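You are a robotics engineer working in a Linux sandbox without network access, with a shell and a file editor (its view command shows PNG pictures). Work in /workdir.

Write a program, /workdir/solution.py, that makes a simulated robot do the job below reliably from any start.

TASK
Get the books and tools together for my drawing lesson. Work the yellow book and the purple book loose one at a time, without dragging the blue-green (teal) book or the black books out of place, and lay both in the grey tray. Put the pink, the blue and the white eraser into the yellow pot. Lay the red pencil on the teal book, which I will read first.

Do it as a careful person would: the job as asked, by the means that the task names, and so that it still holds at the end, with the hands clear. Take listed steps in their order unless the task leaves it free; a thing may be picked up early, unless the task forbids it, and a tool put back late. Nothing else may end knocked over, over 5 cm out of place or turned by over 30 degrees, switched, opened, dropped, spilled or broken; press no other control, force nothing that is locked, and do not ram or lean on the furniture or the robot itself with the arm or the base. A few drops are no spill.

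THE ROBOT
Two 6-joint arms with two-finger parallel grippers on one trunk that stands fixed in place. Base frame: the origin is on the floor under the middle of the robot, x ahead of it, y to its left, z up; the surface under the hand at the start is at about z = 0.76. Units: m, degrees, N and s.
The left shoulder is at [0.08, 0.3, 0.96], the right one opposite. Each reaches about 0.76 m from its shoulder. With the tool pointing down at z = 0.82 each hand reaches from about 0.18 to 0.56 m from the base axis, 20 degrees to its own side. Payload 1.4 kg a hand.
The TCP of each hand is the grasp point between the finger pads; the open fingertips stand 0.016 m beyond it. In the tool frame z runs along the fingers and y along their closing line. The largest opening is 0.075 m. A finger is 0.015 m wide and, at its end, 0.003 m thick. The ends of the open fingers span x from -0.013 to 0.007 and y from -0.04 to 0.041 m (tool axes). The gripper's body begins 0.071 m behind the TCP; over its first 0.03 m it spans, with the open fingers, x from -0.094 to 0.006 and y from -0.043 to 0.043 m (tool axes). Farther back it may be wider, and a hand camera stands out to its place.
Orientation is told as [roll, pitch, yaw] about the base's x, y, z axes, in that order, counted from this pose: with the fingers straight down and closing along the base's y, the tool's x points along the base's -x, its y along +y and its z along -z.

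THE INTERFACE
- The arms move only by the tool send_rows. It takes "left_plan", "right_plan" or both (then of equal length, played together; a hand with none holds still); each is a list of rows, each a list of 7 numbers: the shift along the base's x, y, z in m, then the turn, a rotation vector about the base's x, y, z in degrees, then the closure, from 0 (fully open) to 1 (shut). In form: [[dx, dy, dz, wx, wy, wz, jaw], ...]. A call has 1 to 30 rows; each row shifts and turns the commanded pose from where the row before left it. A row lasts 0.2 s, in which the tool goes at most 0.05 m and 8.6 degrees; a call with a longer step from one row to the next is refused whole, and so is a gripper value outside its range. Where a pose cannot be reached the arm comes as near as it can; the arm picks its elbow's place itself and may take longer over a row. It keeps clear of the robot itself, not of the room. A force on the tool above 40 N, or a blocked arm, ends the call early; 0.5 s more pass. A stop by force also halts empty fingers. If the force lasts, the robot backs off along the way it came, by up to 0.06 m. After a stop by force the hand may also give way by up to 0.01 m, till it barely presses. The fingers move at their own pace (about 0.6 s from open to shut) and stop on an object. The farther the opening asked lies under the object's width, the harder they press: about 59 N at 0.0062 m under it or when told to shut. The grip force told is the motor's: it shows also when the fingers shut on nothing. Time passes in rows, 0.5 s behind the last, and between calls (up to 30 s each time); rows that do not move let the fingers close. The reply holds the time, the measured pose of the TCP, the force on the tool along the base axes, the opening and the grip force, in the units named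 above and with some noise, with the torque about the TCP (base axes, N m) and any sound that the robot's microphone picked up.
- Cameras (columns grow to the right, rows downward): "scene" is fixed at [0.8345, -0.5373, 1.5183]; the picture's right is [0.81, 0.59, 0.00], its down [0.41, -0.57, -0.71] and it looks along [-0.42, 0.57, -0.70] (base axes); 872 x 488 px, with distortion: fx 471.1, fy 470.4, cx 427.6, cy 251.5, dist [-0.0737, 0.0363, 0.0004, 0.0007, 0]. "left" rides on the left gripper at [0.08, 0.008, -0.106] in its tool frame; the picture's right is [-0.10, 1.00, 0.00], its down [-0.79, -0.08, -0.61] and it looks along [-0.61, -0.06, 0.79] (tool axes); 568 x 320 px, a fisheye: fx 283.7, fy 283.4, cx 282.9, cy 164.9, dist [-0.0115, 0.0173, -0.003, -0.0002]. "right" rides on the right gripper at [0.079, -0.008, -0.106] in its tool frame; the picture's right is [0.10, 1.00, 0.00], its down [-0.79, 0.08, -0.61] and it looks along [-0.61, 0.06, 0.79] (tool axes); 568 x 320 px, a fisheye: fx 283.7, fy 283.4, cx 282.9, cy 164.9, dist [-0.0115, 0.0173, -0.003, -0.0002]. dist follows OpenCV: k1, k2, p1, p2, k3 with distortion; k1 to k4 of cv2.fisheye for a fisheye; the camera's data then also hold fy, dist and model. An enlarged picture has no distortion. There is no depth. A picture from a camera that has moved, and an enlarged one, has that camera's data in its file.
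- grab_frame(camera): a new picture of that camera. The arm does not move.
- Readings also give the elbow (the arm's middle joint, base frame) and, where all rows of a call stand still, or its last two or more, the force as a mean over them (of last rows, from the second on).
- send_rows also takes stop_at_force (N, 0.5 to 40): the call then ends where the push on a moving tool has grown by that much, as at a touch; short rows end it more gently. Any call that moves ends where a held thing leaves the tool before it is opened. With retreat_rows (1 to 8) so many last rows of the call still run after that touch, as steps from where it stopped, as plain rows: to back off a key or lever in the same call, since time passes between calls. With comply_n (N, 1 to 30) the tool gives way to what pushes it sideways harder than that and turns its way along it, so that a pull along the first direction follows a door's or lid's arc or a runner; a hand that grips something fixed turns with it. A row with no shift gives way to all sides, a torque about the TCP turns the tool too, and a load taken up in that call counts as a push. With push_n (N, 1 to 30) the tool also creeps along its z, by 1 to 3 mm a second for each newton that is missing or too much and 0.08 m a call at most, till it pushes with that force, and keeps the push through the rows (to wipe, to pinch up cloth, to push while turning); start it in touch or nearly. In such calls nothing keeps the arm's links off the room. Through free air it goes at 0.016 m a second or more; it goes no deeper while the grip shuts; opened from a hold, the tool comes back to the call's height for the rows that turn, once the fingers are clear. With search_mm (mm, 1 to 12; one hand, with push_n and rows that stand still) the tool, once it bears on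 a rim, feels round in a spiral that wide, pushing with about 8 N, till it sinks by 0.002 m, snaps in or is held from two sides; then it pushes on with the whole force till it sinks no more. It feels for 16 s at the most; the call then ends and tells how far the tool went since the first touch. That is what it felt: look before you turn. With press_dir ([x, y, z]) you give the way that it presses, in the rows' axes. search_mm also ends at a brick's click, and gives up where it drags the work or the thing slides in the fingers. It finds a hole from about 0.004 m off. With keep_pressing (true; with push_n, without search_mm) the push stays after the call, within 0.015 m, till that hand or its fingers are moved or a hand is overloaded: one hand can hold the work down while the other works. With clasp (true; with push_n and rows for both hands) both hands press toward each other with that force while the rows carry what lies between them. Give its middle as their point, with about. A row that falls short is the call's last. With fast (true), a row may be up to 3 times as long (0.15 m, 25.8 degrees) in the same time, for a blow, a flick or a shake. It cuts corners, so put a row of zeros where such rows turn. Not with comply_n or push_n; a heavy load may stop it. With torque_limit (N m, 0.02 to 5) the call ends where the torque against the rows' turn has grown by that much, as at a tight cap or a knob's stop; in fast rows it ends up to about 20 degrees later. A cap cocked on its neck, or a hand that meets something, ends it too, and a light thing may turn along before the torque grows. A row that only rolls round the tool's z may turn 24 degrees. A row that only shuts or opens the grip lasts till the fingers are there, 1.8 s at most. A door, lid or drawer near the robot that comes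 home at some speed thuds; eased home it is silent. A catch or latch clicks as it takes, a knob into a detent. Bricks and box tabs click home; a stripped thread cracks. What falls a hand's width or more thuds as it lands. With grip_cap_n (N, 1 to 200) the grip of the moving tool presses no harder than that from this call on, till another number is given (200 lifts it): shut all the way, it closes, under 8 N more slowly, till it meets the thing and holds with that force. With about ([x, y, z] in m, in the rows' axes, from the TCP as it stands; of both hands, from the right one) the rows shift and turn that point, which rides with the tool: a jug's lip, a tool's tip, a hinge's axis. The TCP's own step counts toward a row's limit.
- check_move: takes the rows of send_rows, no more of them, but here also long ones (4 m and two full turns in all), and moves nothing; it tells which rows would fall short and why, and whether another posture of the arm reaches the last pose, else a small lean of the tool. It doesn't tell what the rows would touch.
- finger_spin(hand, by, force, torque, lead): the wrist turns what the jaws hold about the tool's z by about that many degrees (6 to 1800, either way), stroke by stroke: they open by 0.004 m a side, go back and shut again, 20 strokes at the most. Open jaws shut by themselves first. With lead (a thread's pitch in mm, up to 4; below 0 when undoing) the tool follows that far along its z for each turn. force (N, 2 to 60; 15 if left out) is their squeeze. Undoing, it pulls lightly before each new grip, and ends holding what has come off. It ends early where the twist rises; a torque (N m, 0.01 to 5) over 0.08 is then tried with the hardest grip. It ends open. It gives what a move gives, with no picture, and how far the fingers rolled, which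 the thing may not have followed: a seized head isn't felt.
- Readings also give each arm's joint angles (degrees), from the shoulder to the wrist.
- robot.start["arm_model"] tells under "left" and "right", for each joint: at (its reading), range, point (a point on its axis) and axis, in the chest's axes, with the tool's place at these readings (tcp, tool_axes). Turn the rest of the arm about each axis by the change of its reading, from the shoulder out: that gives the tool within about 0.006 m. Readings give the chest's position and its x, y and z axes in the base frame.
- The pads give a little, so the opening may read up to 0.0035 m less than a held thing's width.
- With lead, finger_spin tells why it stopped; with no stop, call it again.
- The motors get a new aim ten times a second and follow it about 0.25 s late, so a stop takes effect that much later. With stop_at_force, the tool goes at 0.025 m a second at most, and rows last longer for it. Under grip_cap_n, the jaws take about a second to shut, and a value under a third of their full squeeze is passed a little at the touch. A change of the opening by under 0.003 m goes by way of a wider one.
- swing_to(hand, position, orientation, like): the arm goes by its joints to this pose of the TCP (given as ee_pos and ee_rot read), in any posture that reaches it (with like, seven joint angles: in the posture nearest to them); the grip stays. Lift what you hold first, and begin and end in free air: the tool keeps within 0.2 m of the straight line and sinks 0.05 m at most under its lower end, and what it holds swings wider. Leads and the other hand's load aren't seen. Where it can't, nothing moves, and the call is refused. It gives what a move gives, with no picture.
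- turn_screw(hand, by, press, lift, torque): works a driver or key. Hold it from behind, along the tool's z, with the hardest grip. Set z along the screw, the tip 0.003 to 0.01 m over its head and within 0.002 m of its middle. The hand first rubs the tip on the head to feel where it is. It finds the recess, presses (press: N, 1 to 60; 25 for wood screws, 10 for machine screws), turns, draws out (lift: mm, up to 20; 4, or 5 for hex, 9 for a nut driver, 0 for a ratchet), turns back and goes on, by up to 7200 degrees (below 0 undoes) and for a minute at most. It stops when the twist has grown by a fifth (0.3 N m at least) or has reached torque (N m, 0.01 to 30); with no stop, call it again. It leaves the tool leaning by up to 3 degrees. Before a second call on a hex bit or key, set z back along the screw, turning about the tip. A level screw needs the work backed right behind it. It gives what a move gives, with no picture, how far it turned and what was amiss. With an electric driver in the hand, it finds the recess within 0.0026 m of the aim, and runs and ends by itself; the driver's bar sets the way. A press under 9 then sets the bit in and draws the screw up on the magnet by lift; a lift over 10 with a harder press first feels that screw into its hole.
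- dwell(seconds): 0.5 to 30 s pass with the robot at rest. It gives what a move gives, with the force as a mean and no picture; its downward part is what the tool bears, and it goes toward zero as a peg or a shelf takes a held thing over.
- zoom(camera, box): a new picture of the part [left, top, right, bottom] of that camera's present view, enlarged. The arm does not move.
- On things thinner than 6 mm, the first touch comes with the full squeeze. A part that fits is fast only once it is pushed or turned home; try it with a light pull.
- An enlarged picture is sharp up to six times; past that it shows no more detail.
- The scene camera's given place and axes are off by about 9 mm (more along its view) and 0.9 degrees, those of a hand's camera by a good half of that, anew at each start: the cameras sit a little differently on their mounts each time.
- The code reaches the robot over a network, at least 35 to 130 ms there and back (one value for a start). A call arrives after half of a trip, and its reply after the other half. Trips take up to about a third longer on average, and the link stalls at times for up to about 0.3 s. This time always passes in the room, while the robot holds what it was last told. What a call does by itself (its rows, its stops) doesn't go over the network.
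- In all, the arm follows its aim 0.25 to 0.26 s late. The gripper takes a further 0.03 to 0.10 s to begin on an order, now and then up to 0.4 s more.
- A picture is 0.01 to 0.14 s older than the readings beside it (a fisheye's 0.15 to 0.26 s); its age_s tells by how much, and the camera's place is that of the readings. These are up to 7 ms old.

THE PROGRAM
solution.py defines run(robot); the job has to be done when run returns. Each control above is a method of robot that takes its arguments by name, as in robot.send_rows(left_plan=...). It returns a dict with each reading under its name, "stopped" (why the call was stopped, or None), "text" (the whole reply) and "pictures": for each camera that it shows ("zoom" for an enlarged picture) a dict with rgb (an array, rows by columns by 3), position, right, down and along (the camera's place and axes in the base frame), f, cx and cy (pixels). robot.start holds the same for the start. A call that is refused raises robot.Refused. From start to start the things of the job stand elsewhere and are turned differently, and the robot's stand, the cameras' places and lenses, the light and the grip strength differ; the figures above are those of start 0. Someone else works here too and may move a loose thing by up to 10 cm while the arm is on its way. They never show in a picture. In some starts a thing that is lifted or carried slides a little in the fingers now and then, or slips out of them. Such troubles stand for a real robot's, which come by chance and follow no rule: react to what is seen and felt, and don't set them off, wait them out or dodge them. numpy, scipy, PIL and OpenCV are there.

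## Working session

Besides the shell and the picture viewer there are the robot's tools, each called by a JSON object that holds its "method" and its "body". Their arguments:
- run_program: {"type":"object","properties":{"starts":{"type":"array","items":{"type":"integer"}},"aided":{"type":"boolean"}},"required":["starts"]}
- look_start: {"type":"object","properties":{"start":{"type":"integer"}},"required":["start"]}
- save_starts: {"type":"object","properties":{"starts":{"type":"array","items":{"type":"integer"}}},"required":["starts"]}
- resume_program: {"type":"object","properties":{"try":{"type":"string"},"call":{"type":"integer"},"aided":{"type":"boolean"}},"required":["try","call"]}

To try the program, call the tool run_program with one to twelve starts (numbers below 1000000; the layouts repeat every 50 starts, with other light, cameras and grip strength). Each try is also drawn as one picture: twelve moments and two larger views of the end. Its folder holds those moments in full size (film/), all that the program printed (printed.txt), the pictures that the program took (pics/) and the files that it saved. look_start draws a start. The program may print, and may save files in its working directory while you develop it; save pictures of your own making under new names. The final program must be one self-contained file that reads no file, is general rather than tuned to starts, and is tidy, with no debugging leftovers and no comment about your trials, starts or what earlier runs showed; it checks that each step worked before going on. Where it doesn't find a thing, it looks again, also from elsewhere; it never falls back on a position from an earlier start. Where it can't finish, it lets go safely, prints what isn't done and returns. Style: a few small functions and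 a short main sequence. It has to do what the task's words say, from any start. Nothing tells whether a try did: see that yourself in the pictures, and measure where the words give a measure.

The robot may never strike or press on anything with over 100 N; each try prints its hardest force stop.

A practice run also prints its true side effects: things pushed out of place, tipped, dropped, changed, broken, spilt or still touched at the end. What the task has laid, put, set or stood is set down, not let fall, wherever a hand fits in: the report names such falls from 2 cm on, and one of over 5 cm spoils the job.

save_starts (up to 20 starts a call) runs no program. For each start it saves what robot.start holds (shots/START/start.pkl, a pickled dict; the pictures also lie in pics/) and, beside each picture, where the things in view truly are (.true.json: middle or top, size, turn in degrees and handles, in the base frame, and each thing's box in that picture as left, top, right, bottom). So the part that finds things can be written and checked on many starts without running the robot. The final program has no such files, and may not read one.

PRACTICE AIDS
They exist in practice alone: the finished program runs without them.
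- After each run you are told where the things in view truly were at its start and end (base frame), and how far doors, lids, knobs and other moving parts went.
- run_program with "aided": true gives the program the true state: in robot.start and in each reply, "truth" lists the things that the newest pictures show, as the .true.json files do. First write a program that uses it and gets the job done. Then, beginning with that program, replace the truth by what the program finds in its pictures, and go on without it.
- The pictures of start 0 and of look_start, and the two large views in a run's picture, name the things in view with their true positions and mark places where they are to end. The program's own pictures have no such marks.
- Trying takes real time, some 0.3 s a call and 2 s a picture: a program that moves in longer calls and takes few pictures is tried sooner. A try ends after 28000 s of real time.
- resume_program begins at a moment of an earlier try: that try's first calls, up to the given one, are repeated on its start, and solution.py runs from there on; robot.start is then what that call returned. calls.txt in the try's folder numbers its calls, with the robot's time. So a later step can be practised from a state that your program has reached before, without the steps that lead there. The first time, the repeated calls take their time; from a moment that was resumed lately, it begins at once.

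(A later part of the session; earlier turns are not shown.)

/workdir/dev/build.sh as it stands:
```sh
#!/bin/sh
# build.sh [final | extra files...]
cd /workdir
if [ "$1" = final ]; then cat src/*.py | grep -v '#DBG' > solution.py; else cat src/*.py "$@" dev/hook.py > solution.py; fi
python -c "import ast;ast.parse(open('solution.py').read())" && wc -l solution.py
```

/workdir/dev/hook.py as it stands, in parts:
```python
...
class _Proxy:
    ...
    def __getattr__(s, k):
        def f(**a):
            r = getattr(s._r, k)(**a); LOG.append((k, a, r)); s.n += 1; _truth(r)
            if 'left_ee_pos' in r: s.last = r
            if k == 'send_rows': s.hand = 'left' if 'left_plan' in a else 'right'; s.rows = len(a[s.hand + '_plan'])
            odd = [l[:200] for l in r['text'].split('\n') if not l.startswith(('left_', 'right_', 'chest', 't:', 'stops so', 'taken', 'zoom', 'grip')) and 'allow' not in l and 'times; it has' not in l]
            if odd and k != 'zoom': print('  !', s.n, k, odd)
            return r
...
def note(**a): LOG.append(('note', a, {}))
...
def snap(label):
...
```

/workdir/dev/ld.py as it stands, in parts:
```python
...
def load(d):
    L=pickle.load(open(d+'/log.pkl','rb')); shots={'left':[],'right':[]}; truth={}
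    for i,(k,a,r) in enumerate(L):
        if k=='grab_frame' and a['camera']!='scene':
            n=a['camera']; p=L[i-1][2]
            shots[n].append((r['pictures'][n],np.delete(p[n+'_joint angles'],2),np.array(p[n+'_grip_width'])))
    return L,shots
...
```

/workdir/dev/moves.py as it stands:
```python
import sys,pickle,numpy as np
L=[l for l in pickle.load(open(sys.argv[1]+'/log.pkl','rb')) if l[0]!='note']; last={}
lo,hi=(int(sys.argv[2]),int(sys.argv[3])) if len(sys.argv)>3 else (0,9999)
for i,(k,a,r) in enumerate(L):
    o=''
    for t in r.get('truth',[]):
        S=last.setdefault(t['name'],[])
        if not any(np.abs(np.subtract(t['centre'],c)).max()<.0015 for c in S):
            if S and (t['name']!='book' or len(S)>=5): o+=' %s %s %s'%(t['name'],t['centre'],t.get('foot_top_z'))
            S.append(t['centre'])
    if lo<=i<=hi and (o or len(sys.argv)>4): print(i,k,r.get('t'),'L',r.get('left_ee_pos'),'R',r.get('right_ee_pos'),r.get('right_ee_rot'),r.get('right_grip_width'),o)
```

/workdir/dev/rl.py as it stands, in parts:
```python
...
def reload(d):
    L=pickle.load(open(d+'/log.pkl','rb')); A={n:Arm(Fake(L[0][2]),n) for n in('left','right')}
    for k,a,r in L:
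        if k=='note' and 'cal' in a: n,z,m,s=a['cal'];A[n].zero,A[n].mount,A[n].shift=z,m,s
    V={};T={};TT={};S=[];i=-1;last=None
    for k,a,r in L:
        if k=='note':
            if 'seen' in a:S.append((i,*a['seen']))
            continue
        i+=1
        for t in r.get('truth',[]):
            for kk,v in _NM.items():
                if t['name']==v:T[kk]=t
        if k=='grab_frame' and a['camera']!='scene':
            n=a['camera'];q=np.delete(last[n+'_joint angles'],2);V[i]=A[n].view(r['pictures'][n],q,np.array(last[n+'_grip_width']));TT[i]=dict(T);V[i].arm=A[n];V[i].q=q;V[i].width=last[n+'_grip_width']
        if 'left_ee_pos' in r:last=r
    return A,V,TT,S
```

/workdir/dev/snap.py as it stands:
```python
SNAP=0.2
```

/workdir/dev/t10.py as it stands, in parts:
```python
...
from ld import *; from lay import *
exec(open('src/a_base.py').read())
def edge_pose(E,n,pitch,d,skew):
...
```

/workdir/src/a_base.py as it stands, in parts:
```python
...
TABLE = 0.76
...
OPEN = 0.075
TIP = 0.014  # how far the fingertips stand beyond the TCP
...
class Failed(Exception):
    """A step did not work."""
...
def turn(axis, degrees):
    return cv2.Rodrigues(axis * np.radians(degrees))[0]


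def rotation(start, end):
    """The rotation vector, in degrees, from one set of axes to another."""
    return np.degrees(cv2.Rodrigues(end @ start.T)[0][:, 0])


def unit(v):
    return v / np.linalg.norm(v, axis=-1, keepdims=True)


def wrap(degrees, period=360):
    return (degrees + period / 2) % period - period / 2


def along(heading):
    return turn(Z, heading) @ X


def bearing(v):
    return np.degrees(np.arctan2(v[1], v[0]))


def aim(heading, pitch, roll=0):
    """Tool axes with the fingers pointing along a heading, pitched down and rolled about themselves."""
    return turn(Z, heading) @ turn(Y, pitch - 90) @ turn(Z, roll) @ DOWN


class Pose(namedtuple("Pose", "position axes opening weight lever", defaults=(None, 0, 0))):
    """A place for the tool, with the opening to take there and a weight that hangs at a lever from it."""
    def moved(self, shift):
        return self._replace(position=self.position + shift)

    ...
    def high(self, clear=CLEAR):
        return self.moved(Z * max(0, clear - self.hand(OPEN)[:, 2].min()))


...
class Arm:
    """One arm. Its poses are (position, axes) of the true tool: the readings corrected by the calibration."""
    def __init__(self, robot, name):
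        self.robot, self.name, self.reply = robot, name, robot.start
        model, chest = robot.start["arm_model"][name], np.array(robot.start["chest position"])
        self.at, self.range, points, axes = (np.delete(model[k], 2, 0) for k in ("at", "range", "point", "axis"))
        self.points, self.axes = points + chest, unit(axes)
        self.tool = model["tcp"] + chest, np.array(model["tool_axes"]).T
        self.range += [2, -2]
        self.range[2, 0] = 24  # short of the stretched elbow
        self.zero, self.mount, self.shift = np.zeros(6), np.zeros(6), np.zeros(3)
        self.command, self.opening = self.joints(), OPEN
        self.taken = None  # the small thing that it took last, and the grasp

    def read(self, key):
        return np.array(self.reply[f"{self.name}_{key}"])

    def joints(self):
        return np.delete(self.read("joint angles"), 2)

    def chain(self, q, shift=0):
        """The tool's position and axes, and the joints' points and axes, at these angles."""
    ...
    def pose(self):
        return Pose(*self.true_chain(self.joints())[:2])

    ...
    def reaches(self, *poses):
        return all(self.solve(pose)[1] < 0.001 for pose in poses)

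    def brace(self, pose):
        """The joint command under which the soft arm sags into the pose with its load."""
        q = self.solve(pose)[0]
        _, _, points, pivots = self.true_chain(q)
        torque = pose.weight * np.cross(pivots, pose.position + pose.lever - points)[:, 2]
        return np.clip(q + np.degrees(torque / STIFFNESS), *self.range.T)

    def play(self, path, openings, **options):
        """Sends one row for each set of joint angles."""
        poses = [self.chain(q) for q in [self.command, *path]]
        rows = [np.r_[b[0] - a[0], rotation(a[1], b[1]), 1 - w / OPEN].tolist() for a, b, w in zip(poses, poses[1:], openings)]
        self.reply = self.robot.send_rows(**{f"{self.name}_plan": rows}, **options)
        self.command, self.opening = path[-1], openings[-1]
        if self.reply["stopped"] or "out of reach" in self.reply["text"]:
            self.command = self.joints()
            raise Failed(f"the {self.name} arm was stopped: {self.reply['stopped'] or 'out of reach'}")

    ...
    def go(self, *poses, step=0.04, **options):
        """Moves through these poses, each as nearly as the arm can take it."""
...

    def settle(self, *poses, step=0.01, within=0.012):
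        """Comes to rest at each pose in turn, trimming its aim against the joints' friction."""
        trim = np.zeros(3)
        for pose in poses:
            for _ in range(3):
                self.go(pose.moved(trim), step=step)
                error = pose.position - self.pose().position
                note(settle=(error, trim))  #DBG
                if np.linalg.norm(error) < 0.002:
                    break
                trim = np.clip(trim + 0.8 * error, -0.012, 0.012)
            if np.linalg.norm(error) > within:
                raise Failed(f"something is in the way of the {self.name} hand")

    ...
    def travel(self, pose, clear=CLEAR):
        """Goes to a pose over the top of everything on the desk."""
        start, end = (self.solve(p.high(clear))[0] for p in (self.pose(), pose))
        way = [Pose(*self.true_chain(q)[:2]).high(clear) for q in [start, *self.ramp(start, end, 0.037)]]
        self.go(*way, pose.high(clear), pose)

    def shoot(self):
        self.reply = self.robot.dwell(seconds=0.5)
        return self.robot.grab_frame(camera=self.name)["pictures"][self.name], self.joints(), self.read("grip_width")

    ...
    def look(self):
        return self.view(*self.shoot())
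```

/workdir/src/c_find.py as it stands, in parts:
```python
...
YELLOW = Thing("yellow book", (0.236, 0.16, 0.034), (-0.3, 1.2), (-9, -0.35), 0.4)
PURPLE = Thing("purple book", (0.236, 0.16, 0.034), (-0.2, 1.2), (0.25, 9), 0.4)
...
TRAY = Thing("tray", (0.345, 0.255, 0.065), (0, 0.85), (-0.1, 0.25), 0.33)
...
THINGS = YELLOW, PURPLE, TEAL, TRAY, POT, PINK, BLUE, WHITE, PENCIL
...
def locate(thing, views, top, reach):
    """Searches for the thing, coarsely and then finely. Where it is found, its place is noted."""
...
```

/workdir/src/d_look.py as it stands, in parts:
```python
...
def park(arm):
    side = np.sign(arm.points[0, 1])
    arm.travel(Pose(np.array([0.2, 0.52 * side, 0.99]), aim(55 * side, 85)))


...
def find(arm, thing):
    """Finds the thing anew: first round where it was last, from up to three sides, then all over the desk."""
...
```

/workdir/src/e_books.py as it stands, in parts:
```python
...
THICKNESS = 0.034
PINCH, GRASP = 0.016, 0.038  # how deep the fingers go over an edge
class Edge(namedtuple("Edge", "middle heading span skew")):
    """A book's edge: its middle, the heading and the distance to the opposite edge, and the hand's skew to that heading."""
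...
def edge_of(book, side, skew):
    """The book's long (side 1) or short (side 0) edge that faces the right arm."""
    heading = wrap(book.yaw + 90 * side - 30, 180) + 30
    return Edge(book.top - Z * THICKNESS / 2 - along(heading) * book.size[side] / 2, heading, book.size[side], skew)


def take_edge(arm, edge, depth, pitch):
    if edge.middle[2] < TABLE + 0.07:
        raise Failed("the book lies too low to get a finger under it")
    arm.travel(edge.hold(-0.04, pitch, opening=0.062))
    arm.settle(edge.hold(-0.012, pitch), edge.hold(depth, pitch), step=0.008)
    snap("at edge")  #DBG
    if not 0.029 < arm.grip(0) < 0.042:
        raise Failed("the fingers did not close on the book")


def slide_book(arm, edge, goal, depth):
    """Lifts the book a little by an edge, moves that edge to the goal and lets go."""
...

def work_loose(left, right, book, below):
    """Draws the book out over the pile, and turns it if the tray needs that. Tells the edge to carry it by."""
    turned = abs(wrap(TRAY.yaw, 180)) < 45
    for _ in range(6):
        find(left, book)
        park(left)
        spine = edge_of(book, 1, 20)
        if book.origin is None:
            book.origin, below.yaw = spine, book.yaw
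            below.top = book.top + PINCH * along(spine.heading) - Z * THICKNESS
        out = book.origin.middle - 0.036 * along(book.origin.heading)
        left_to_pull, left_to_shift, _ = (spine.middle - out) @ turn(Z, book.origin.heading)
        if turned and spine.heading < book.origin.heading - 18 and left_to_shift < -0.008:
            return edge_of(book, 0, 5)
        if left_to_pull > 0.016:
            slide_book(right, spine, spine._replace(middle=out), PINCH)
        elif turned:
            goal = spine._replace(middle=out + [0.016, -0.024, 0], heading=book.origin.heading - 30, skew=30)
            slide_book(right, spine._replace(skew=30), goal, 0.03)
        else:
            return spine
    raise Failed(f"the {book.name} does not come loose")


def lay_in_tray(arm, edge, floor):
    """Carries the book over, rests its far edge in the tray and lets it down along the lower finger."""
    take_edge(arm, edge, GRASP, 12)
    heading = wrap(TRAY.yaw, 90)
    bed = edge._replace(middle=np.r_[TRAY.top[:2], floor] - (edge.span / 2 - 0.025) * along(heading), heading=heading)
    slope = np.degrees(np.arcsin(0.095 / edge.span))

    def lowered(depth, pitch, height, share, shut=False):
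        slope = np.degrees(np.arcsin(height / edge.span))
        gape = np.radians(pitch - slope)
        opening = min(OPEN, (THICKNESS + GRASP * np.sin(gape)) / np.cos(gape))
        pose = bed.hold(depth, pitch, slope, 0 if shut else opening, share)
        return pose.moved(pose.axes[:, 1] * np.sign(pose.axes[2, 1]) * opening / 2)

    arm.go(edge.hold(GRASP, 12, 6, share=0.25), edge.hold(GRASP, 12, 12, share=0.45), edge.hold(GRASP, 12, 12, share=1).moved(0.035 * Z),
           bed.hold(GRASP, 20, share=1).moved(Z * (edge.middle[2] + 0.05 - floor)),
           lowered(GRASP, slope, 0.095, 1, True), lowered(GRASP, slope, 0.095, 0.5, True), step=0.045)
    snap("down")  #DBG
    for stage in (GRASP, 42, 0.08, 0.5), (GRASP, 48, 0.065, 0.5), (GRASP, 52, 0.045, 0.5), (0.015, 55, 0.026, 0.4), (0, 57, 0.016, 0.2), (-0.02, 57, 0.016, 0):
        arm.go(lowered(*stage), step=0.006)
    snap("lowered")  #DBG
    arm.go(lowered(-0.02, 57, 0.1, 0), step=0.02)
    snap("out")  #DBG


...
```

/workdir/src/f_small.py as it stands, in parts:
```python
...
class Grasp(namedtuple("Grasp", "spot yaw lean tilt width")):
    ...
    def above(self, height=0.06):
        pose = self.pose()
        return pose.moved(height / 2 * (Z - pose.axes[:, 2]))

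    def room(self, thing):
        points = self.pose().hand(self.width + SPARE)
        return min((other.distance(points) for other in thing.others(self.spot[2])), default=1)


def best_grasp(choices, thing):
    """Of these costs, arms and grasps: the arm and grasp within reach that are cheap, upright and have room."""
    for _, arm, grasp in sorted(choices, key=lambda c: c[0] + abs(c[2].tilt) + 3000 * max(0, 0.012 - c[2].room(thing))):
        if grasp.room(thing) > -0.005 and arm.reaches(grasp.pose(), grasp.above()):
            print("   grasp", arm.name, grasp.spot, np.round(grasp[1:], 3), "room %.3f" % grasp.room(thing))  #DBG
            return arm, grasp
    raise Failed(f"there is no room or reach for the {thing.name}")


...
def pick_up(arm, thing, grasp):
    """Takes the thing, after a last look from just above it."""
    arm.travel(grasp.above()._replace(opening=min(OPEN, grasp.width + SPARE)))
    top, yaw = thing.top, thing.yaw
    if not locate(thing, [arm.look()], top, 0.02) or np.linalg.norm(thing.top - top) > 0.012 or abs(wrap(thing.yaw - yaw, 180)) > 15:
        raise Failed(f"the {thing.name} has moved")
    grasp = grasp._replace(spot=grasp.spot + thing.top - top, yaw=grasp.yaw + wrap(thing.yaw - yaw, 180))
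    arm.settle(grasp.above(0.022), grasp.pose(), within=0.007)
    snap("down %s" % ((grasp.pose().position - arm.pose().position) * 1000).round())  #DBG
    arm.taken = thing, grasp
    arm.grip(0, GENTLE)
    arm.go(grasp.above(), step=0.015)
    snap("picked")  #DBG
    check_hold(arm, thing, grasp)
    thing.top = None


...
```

```bash
cd /workdir; sed -n 1,36p runs/017_start11/printed.txt | cut -c1-200; python dev/moves.py runs/017_start11 73 100 v | cut -c1-220; echo; grep -n -E "Trouble|!|pink|grasp" runs/017_start33/printed.txt | cut -c1-200
```

```text
left [-0.3 -0.  -0.8  5.  -1.9 -8. ] [-0.4  3.5 -8.3] [19.2 -3.6 -5.4]
right [-0.2 -0.4  0.4  1.6  0.5  5.6] [5.5 5.5 1.6] [10.1 -0.5 -2.1]
   [61] seen yellow book 0.65 [0.618 0.268 0.93 ] 90.0 err [-2. -4.  0.]
   [61] seen tray 0.41 [ 0.666 -0.052  0.825] 89.9 err [-4. -2.  0.]
   [61] seen pot 0.55 [ 0.394 -0.149  0.86 ] 0 err [ 1. -2.  0.]
   [61] seen pink eraser 0.68 [0.372 0.035 0.773] 177.0 err [-1. -2.  0.]
   [61] seen blue eraser 0.87 [ 0.431 -0.287  0.771] 157.6 err [-2.  1.  0.]
   [61] seen white eraser 0.76 [ 0.489 -0.152  0.772] 18.2 err [-2. -1.  0.]
   [61] seen red pencil 0.52 [0.465 0.162 0.767] 51.3 err [-3. -2.  0.]
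   [67] seen tray 0.46 [ 0.668 -0.052  0.825] 89.9 err [-2. -2.  0.]
   [73] seen yellow book 0.66 [0.62  0.266 0.93 ] 88.0 err [ 0. -6.  0.]
   [80] at edge rows 1 w 0.0617 f [-5.0, -6.7, 2.5]
   [82] slid rows 21 w 0.0352 f [2.7, 2.4, 0.7] | yellow book [0.593, 0.265, 0.913] [0.896, 0.931]
   [84] let go rows 4 w 0.0622 f [1.5, 0.5, -2.9]
   [90] seen yellow book 0.67 [0.592 0.258 0.93 ] 90.0 err [-1. -7.  0.]
   [96] at edge rows 1 w 0.0622 f [-1.3, -2.4, 1.4]
  ! 98 send_rows ['stopped in row 13 (right hand): the held thing left the tool; the commanded pose is now the measured one']
Trouble: the right arm was stopped: stopped in row 13 (right hand): the held thing left the tool; the commanded pose is now the measured one
   [98] trouble rows 19 w 0.0000 f [3.2, 2.5, -1.0] | yellow book [0.659, 0.217, 0.913] [0.896, 0.93]
   [108] seen tray 0.43 [ 0.666 -0.052  0.825] 89.9 err [-4. -2.  0.]
   [114] seen yellow book 0.71 [0.66  0.214 0.93 ] 108.8 err [ 1. -3.  0.]
   [122] at edge rows 1 w 0.0620 f [-9.8, -4.7, 3.6] | purple book [0.666, 0.283, 0.879] [0.862, 0.896] | yellow book [0.688, 0.23, 0.913] [0.896, 0.93]
Trouble: the fingers did not close on the book
   [123] trouble rows 2 w 0.0000 f [-5.3, -3.2, 0.9]
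   [134] seen tray 0.41 [ 0.668 -0.052  0.825] 89.9 err [-2. -2.  0.]
   [140] seen yellow book 0.69 [0.688 0.226 0.93 ] 112.6 err [-1. -4.  0.]
   [148] at edge rows 1 w 0.0619 f [-9.5, -5.5, 2.9] | purple book [0.69, 0.295, 0.879] [0.862, 0.896] | yellow book [0.716, 0.243, 0.913] [0.896, 0.93]
Trouble: the fingers did not close on the book
   [149] trouble rows 2 w 0.0000 f [-10.0, -5.8, 1.3]
   [160] seen tray 0.42 [ 0.666 -0.052  0.825] 89.9 err [-4. -2.  0.]
   [166] seen yellow book 0.64 [0.716 0.238 0.93 ] 115.9 err [-1. -5.  0.]
   [174] at edge rows 1 w 0.0617 f [-12.3, -8.6, 3.5] | teal book [0.662, 0.28, 0.845] [0.828, 0.862] | purple book [0.709, 0.304, 0.879] [0.862, 0.896] | yellow book [0.738, 0.254, 0.913] [0.896, 0.9
Trouble: the fingers did not close on the book
   [175] trouble rows 2 w 0.0000 f [-7.4, -4.4, 0.7]
   [186] seen tray 0.42 [ 0.666 -0.052  0.825] 89.9 err [-4. -2.  0.]
   [192] NOT SEEN purple book 0.28 [0.716 0.337 0.896] 88.0 err [ 5. 33.  0.]
73 grab_frame None L None R None None None 
74 send_rows 122.7 L [0.1913, 0.5409, 0.9941] R [0.5281, -0.1137, 1.05] [27.1, -19.3, -21.0] 0.0 
75 send_rows 127.4 L [0.1913, 0.5408, 0.994] R [0.4742, 0.2733, 0.9436] [84.9, -0.5, -70.4] 0.0617 
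76 send_rows 128.7 L [0.1911, 0.5408, 0.994] R [0.5004, 0.2705, 0.938] [85.2, -0.6, -70.8] 0.0617 
77 send_rows 129.5 L [0.1911, 0.5408, 0.9941] R [0.5031, 0.2695, 0.9294] [84.7, -0.9, -70.9] 0.0617 
78 send_rows 130.3 L [0.1911, 0.5407, 0.994] R [0.5037, 0.2703, 0.9323] [85.0, -0.8, -70.9] 0.0617 
79 send_rows 131.7 L [0.191, 0.5407, 0.994] R [0.5317, 0.2696, 0.9303] [85.2, -0.6, -70.9] 0.0617 
80 send_rows 132.4 L [0.191, 0.5407, 0.994] R [0.5316, 0.2694, 0.927] [85.0, -0.7, -70.9] 0.0617 
81 send_rows 134.1 L [0.191, 0.5407, 0.994] R [0.5318, 0.27, 0.9242] [84.9, -1.0, -71.0] 0.0353 
82 send_rows 138.9 L [0.1909, 0.5405, 0.9939] R [0.4995, 0.2671, 0.925] [84.0, -1.8, -71.2] 0.0352  book [0.593, 0.265, 0.913] [0.896, 0.931]
83 send_rows 140.1 L [0.1909, 0.5405, 0.9939] R [0.4994, 0.2672, 0.9255] [84.1, -1.8, -71.1] 0.0622 
84 send_rows 141.6 L [0.1908, 0.5405, 0.9939] R [0.4403, 0.2722, 0.9223] [83.7, -1.7, -70.8] 0.0622 
85 send_rows 145.7 L [0.4884, 0.2747, 1.1262] R [0.4404, 0.272, 0.9222] [83.7, -1.7, -70.8] 0.0622 
86 dwell 146.8 L [0.4884, 0.2747, 1.1252] R [0.4403, 0.272, 0.9223] [83.7, -1.7, -70.8] 0.0622 
87 grab_frame None L None R None None None 
88 send_rows 149.5 L [0.4908, 0.2603, 1.1294] R [0.4402, 0.2721, 0.9224] [83.7, -1.7, -70.8] 0.0622 
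89 dwell 150.6 L [0.4908, 0.2603, 1.1295] R [0.4402, 0.272, 0.9224] [83.7, -1.7, -70.8] 0.0622 
90 grab_frame None L None R None None None 
91 send_rows 155.3 L [0.1915, 0.5416, 0.9938] R [0.4401, 0.272, 0.9226] [83.7, -1.7, -70.8] 0.0622 
92 send_rows 157.5 L [0.1915, 0.5416, 0.9938] R [0.4465, 0.2617, 0.9459] [81.1, 0.4, -68.9] 0.0622 
93 send_rows 158.9 L [0.1914, 0.5415, 0.9938] R [0.4741, 0.2591, 0.939] [81.3, 1.0, -69.0] 0.0622 
94 send_rows 159.6 L [0.1914, 0.5415, 0.9937] R [0.4754, 0.2599, 0.9302] [80.9, 0.7, -69.0] 0.0622 
95 send_rows 161.6 L [0.1914, 0.5415, 0.9937] R [0.5243, 0.2609, 0.9239] [81.3, 0.9, -69.0] 0.0622 
96 send_rows 162.4 L [0.1913, 0.5415, 0.9937] R [0.525, 0.2602, 0.9237] [81.3, 0.9, -69.0] 0.0622 
97 send_rows 164.1 L [0.1913, 0.5414, 0.9937] R [0.5264, 0.2625, 0.9345] [83.7, 0.6, -68.5] 0.0351  book [0.596, 0.266, 0.919] [0.896, 0.943]
98 send_rows 167.2 L [0.192, 0.5405, 0.9935] R [0.6279, 0.0637, 1.1115] [97.2, 5.5, -68.4] 0.0  book [0.659, 0.217, 0.913] [0.896, 0.93]
99 send_rows 168.0 L [0.1907, 0.5417, 0.9931] R [0.6256, 0.0675, 1.1112] [97.2, 5.4, -67.8] 0.0 
100 send_rows 169.5 L [0.191, 0.5414, 0.9922] R [0.6256, 0.0674, 1.1111] [97.2, 5.4, -67.8] 0.0 

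6:   [61] seen pink eraser 0.69 [0.411 0.005 0.773] 84.0 err [-3. -3.  0.]
33:   [172] seen pink eraser 0.75 [0.412 0.012 0.773] 84.0 err [-2.  4.  0.]
34:   grasp right [0.412 0.012 0.76 ] [354.034  40.      0.      0.06 ] room 0.018
35:   [175] seen pink eraser 0.61 [0.415 0.011 0.773] 84.0 err [1. 3. 0.]
37:   [183] picked rows 5 w 0.0596 f [2.3, 0.6, -2.1] | pink eraser [0.391, 0.008, 0.812] [0.804, 0.819]
38:   grasp right [0.271 0.04  0.76 ] [ 0.   40.    0.    0.06] room 0.062
39:  ! 184 send_rows ["right hand out of reach, approached as far as the arm can: row 12 (row 12: the arm would meet the robot's body; short by 0.008 m and 0.0 degrees)"]
40:Trouble: the right arm was stopped: out of reach
41:   [184] trouble rows 12 w 0.0596 f [-1.0, -2.5, 2.2] | pink eraser [0.248, 0.04, 0.827] [0.82, 0.834]
42:   [189] set [-1. -0. -0.] rows 1 w 0.0596 f [-1.6, 0.8, 1.6] | pink eraser [0.412, 0.01, 0.767] [0.76, 0.774]
45:   [202] seen pink eraser 0.77 [0.411 0.013 0.773] 84.0 err [-1.  4. -0.]
46:   grasp right [0.411 0.013 0.76 ] [354.034  40.      0.      0.06 ] room 0.019
47:   [205] seen pink eraser 0.67 [0.412 0.013 0.773] 86.6 err [ 0.  4. -0.]
49:   [212] picked rows 5 w 0.0599 f [3.7, 4.1, -1.2] | pink eraser [0.391, 0.007, 0.81] [0.803, 0.817]
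50:   grasp right [0.271 0.04  0.76 ] [ 0.   40.    0.    0.06] room 0.060
51:  ! 213 send_rows ["right hand out of reach, approached as far as the arm can: row 12 (row 12: the arm would meet the robot's body; short by 0.01 m and 0.0 degrees)"]
52:Trouble: the right arm was stopped: out of reach
53:   [213] trouble rows 12 w 0.0599 f [-0.8, 1.0, 1.5] | pink eraser [0.247, 0.037, 0.828] [0.822, 0.835]
54:   [217] set [1. 0. 0.] rows 6 w 0.0599 f [-2.2, -1.9, 2.9] | pink eraser [0.408, 0.01, 0.767] [0.76, 0.773]
57:   [230] seen pink eraser 0.74 [0.408 0.015 0.773] 84.0 err [-1.  4.  0.]
58:   grasp right [0.408 0.015 0.76 ] [354.034  30.      0.      0.06 ] room 0.012
59:   [233] seen pink eraser 0.78 [0.41  0.013 0.773] 85.3 err [1. 2. 0.]
61:   [238] picked rows 5 w 0.0596 f [1.2, 0.9, -2.9] | pink eraser [0.394, 0.005, 0.81] [0.803, 0.818]
62:   grasp right [0.271 0.04  0.76 ] [ 0.   30.    0.    0.06] room 0.060
63:  ! 240 send_rows ["right hand out of reach, approached as far as the arm can: row 3 (row 3: the arm would meet the robot's body; short by 0.01 m and 0.0 degrees)"]
64:Trouble: the right arm was stopped: out of reach
65:   [240] trouble rows 6 w 0.0596 f [-1.5, 0.0, 0.7] | pink eraser [0.256, 0.038, 0.805] [0.798, 0.811]
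66:   [246] set [-2. -1. -0.] rows 1 w 0.0596 f [1.8, 2.8, 1.7] | pink eraser [0.412, 0.009, 0.767] [0.76, 0.773]
69:   [259] seen pink eraser 0.75 [0.41  0.012 0.773] 86.6 err [-1.  4. -0.]
70:   grasp right [0.41  0.012 0.76 ] [356.58  30.     0.     0.06] room 0.011
71:   [262] NOT SEEN pink eraser 0.18 [ 0.43  -0.008  0.773] 86.6 err [  11. -103.   -0.]
72:Trouble: the pink eraser has moved
73:   [262] trouble rows 13 w 0.0751 f [0.9, 0.6, 1.4] | pink eraser [0.419, 0.095, 0.766] [0.76, 0.773]
76:   grasp right [ 0.263 -0.213  0.76 ] [270.718 -10.      0.      0.018] room 0.024
86:   grasp right [ 0.339 -0.29   0.76 ] [12.732  0.     0.     0.02 ] room 0.019
96:   grasp left [0.333 0.167 0.76 ] [290.208 -10.      0.      0.008] room 0.027
98:Trouble: the red pencil has moved
102:   grasp left [0.333 0.167 0.76 ] [290.208 -10.      0.      0.008] room 0.027
106:   grasp left [0.543 0.276 0.862] [120.284 -10.      0.      0.008] room 1.000
```

```bash
cd /workdir && cat > dev/mkresume.py <<'E'
# mkresume.py run call  -> /tmp/resume.py : defines resume(robot) -> arms with the state of that moment
import sys,pickle,numpy as np
d,n=sys.argv[1],int(sys.argv[2]);L=pickle.load(open(d+'/log.pkl','rb'));i=-1;cal={};th={};last=None;op={'left':0,'right':0};cmd={};first={}
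for k,a,r in L:
    if k=='note':
        if 'cal' in a: cal[a['cal'][0]]=[x.tolist() for x in a['cal'][1:]]
        if 'seen' in a and a['seen'][1]>.36: th[a['seen'][0]]=(a['seen'][2].tolist(),float(a['seen'][3]));first.setdefault(a['seen'][0],th[a['seen'][0]])
        if 'command' in a: cmd[a['command'][0]]=a['command'][1].tolist()
        continue
    i+=1
    if i>n:break
    if 'left_ee_pos' in r:last={x:y for x,y in r.items() if x.startswith(('left_','right_'))}
    for h in op:
        if k=='send_rows' and h+'_plan' in a: op[h]=(1-a[h+'_plan'][-1][6])*.075
S={k:L[0][2][k] for k in('arm_model','chest position')};S.update(last)
sc={k:v for k,v in L[0][2]['pictures']['scene'].items() if k!='rgb'}
open('/tmp/resume.py','w').write(f'''

def resume(robot):
    from numpy import array
    robot.start = dict({S!r}, pictures=dict(scene=dict({sc!r}, rgb=np.zeros((488, 872, 3)))))
    arms = Arm(robot, "left"), Arm(robot, "right"); robot.rows = 0; robot.last = robot.start
    for a in arms:
        a.zero, a.mount, a.shift = map(np.array, {cal!r}[a.name]); a.opening = {op!r}[a.name]; a.command = np.array({cmd!r}.get(a.name, a.command))
    for t in THINGS:
        for src in {first!r}, {th!r}:
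            if t.name in src:
                t.top, t.yaw = np.array(src[t.name][0]), src[t.name][1]
                if t in (YELLOW, PURPLE) and t.origin is None:
                    t.origin = edge_of(t, 1, 20); b = THINGS[THINGS.index(t) + 1]; b.top, b.yaw = t.top + [.016, 0, -.034], t.yaw
    return arms
''')
E
python dev/mkresume.py runs/017_start11 98; cat > /tmp/ex.py <<'E'


def run(robot):
    left, right = arms = resume(robot)
    park(right)
    find(left, YELLOW)
    arm = left
    spine = edge_of(YELLOW, 1, 20)
    start = YELLOW.top - 0.03 * along(spine.heading)
    end = YELLOW.origin.middle + 0.05 * along(YELLOW.origin.heading) + Z * THICKNESS / 2
    axes = aim(bearing(start - arm.points[0]), 55)
    P = lambda p, w=0: Pose(p - TIP * axes[:, 2], axes, 0, w)
    print(arm.reaches(P(start), P(end)), start, end, arm.brace(P(start, -9)), arm.brace(P(start)))
    arm.travel(P(start + 0.03 * Z)); snap("above")
    for w in -8, -14:
        arm.go(P(start), step=0.01); snap("touch")
        try:
            arm.go(P(start, w), P(end, w), P(end), step=0.02)
        except Failed as e: print(e)
        snap("dragged %s" % arm.pose().position)
        arm.go(P(end + 0.03 * Z), P(start + 0.03 * Z)); snap("up")
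E
dev/build.sh dev/snap.py /tmp/resume.py /tmp/ex.py
```

```text
909 solution.py
```

{"method": "resume_program", "body": {"try": "017_start11", "call": 98, "aided": true}}

```text
start 11: the program ran to its end; ended at 199 s after 22 calls; force stops 0; side effects: none; picture: runs/018_start11/film.png
truly, at the start (base frame, m): book middle [0.62, 0.272, 0.913], turned 5.0 degrees; drawing tray middle [0.67, -0.05, 0.792], turned 0.0 degrees; book middle [0.64, 0.272, 0.879], turned 5.0 degrees; big eraser middle [0.373, 0.037, 0.766], turned -4.0 degrees; pencil pot middle [0.393, -0.147, 0.81], turned -177.0 degrees; eraser middle [0.491, -0.151, 0.766], turned 18.0 degrees; small eraser middle [0.433, -0.288, 0.765], turned 157.0 degrees; two B pencil middle [0.468, 0.164, 0.764], turned 51.0 degrees; book middle [0.66, 0.28, 0.845], turned 5.0 degrees; book middle [0.68, 0.276, 0.811], turned 5.0 degrees; book middle [0.68, 0.28, 0.777], turned 5.0 degrees; soft pencil middle [0.695, -0.335, 0.764], turned 3.0 degrees; hard pencil middle [0.7, -0.3, 0.764], turned -8.0 degrees; shavings drawer middle [0.766, -0.465, 0.781], slid to 0.0 (shut 0.0, open 0.05)
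truly, at the end (base frame, m): book middle [0.616, 0.266, 0.913], turned 2.0 degrees; drawing tray middle [0.67, -0.05, 0.792], turned 0.0 degrees; book middle [0.64, 0.272, 0.879], turned 7.0 degrees; big eraser middle [0.373, 0.037, 0.766], turned -4.0 degrees; pencil pot middle [0.393, -0.147, 0.81], turned -177.0 degrees; eraser middle [0.491, -0.151, 0.766], turned 18.0 degrees; small eraser middle [0.433, -0.288, 0.765], turned 157.0 degrees; two B pencil middle [0.468, 0.164, 0.764], turned 51.0 degrees; book middle [0.66, 0.28, 0.845], turned 6.0 degrees; book middle [0.68, 0.276, 0.811], turned 7.0 degrees; book middle [0.68, 0.28, 0.777], turned 6.0 degrees; long ruler middle [0.938, 0.21, 0.761], turned 88.0 degrees; art brush middle [1.0, 0.18, 0.765], turned -87.0 degrees
truly, parts that move: shavings drawer slides from 0 (shut) to 50 (open) mm: 0 at the start, 0 to 0 on the way, 0 at the end; lamp head turns from -25 (shut) to 20 (open) degrees: 0 at the start, 0 to 0 on the way, 0 at the end
   [8] seen yellow book 0.73 [0.66  0.214 0.93 ] 108.8 err [ 1. -3.  0.]
True [0.632 0.204 0.93 ] [0.588 0.268 0.93 ] [ 9.759 45.669 60.86  44.73  91.877  7.944] [ 9.759 41.859 58.428 39.478 91.877  7.943]
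   [9] above rows 9 w 0.0000 f [3.9, -0.9, 2.6]
   [11] touch rows 4 w 0.0000 f [8.9, -1.2, 4.8]
   [13] dragged [0.588 0.257 0.942] rows 11 w 0.0000 f [3.7, -1.3, 0.8] | yellow book [0.638, 0.241, 0.913] [0.896, 0.93]
   [15] up rows 4 w 0.0000 f [-6.7, 1.1, -4.1]
   [17] touch rows 4 w 0.0000 f [12.3, -1.3, 3.8]
   [19] dragged [0.589 0.258 0.942] rows 15 w 0.0000 f [7.5, -1.9, 0.4] | yellow book [0.616, 0.266, 0.913] [0.896, 0.93]
   [21] up rows 4 w 0.0000 f [-2.3, 1.7, -1.6]
cpu 2
```

```bash
cd /workdir && python - <<'E'
s=open('src/a_base.py').read()
s=s.replace('''    def play(self, path, openings, **options):
        """Sends one row for each set of joint angles."""
        poses = [self.chain(q) for q in [self.command, *path]]
        rows = [np.r_[b[0] - a[0], rotation(a[1], b[1]), 1 - w / OPEN].tolist() for a, b, w in zip(poses, poses[1:], openings)]
        self.reply = self.robot.send_rows(**{f"{self.name}_plan": rows}, **options)
        self.command, self.opening = path[-1], openings[-1]
        if self.reply["stopped"] or "out of reach" in self.reply["text"]:
            self.command = self.joints()
''','''    def plan(self, path, openings):
        """One row for each set of joint angles."""
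        poses = [self.chain(q) for q in [self.command, *path]]
        rows = [np.r_[b[0] - a[0], rotation(a[1], b[1]), 1 - w / OPEN].tolist() for a, b, w in zip(poses, poses[1:], openings)]
        return {f"{self.name}_plan": rows}

    def clears_body(self, *poses):
        path = [*np.linspace(self.command, self.brace(poses[0].high()), 9)[1:], *map(self.brace, poses)]
        return "robot's body" not in self.robot.check_move(**self.plan(path, [self.opening] * len(path)))["text"]

    def play(self, path, openings, **options):
        self.reply = self.robot.send_rows(**self.plan(path, openings), **options)
        self.command, self.opening = path[-1], openings[-1]
        note(command=(self.name, self.joints() if self.reply["stopped"] else self.command))  #DBG
        if self.reply["stopped"] or "out of reach" in self.reply["text"]:
            self.command = self.joints()
''')
a=s.index('    def go('); b=s.index('    def settle(')
s=s[:a]+'''    def go(self, *poses, step=0.04, at_once=False):
        """Moves through these poses, each as nearly as the arm can take it; with at_once, in a single call."""
        path, openings = [self.command], [self.opening]
        for pose in poses:
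            ramp = self.ramp(path[-1], self.brace(pose), step)
            path += ramp
            openings += list(np.linspace(openings[-1], openings[-1] if pose.opening is None else pose.opening, len(ramp) + 1)[1:])
        if at_once and len(path) > 31 and step < 0.045:
            return self.go(*poses, step=step + 0.004, at_once=True)
        for i in range(1, len(path), 30):
            self.play(path[i:i + 30], openings[i:i + 30])

'''+s[b:]
open('src/a_base.py','w').write(s)

s=open('src/e_books.py').read()
s=s.replace("lowered(GRASP, slope, 0.095, 0.5, True), step=0.045)","lowered(GRASP, slope, 0.095, 0.5, True), step=0.028, at_once=True)")
s=s.replace('''def take_edge(arm, edge, depth, pitch):
    if edge.middle[2] < TABLE + 0.07:
        raise Failed("the book lies too low to get a finger under it")
''','''def take_edge(arm, edge, depth, pitch):
''')
a=s.index('def work_loose'); b=s.index('def lay_in_tray')
s=s[:a]+'''def draw_by_cover(arm, book, shift):
    """Moves a book that offers no edge, with the fingertips pressed on its cover."""
    axes = aim(bearing(book.top - arm.points[0]), 50)
    start = Pose(book.top + 0.015 * unit(shift) - TIP * axes[:, 2], axes, 0)
    end = start.moved(shift + 0.03 * unit(shift))
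    arm.travel(start.moved(0.03 * Z))
    arm.go(start, step=0.01)
    arm.go(start._replace(weight=-12), end._replace(weight=-12), end, end.moved(0.03 * Z), step=0.02)
    snap("drawn")  #DBG


def work_loose(left, right, book, below):
    """Draws the book out over the pile, and turns it if the tray needs that. Tells the edge to carry it by."""
    endwise = abs(wrap(TRAY.yaw, 180)) < 45
    for _ in range(7):
        find(left, book)
        spine = edge_of(book, 1, 20)
        if spine.middle[2] < TABLE + 0.07:
            raise Failed(f"the {book.name} lies too low to get a finger under it")
        if book.origin is None:
            book.origin, below.yaw = spine, book.yaw
            below.top = book.top + PINCH * along(spine.heading) - Z * THICKNESS
        pile, frame = book.origin, turn(Z, book.origin.heading)
        inward, leftward, _ = (spine.middle - pile.middle) @ frame
        if inward > 0.004:
            park(right)
            draw_by_cover(left, book, pile.middle - spine.middle)
            continue
        park(left)
        spine = spine._replace(skew=np.clip(20 - spine.heading, 5, 35))
        if endwise and spine.heading < pile.heading - 18 and leftward < -0.008:
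            return edge_of(book, 0, 5)
        if inward > -0.02:
            slide_book(right, spine, spine._replace(middle=pile.middle + frame @ [-0.036, 0, 0], heading=pile.heading), PINCH)
        elif endwise:
            turned = Edge(pile.middle + frame @ [-0.02, -0.024, 0], pile.heading - 30, pile.span, 30)
            slide_book(right, spine._replace(skew=30), turned, 0.03)
        else:
            return spine
    raise Failed(f"the {book.name} does not come loose")


'''+s[b:]
open('src/e_books.py','w').write(s)

s=open('src/f_small.py').read()
s=s.replace('''        if grasp.room(thing) > -0.005 and arm.reaches(grasp.pose(), grasp.above()):''','''        poses = grasp.above(), grasp.pose()
        if grasp.room(thing) > -0.005 and arm.reaches(*poses) and arm.clears_body(*poses):''')
s=s.replace('''    if not locate(thing, [arm.look()], top, 0.02) or np.linalg.norm(thing.top - top) > 0.012 or abs(wrap(thing.yaw - yaw, 180)) > 15:''','''    found = locate(thing, [arm.look()], top, 0.025)
    if not found or np.linalg.norm(thing.top - top) > 0.008 + thing.size[0] / 10 or abs(wrap(thing.yaw - yaw, 180)) > 15:''')
open('src/f_small.py','w').write(s)

s=open('dev/hook.py').read()
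s=s.replace("            r = getattr(s._r, k)(**a);","            if s.n > 430: raise SystemExit('dev cap')\n            r = getattr(s._r, k)(**a);").replace("if odd and k != 'zoom':","if odd and k != 'zoom' and (k != 'check_move' or 'short' in r['text']):")
open('dev/hook.py','w').write(s)
E
cat > dev/sum.py <<'E'
# short report of runs
import sys,re
for d in sys.argv[1:]:
    print('==',d)
    for l in open(d+'/printed.txt'):
        m=re.search(r'err \[(.*)\]',l)
        if re.search(r'Trouble|trouble|!|NOT|Error|drawn|[Nn]ot done|cpu',l) or (m and max(abs(float(x)) for x in m.group(1).split())>8): print(l.rstrip()[:210])
E
dev/build.sh
```

```text
901 solution.py
```

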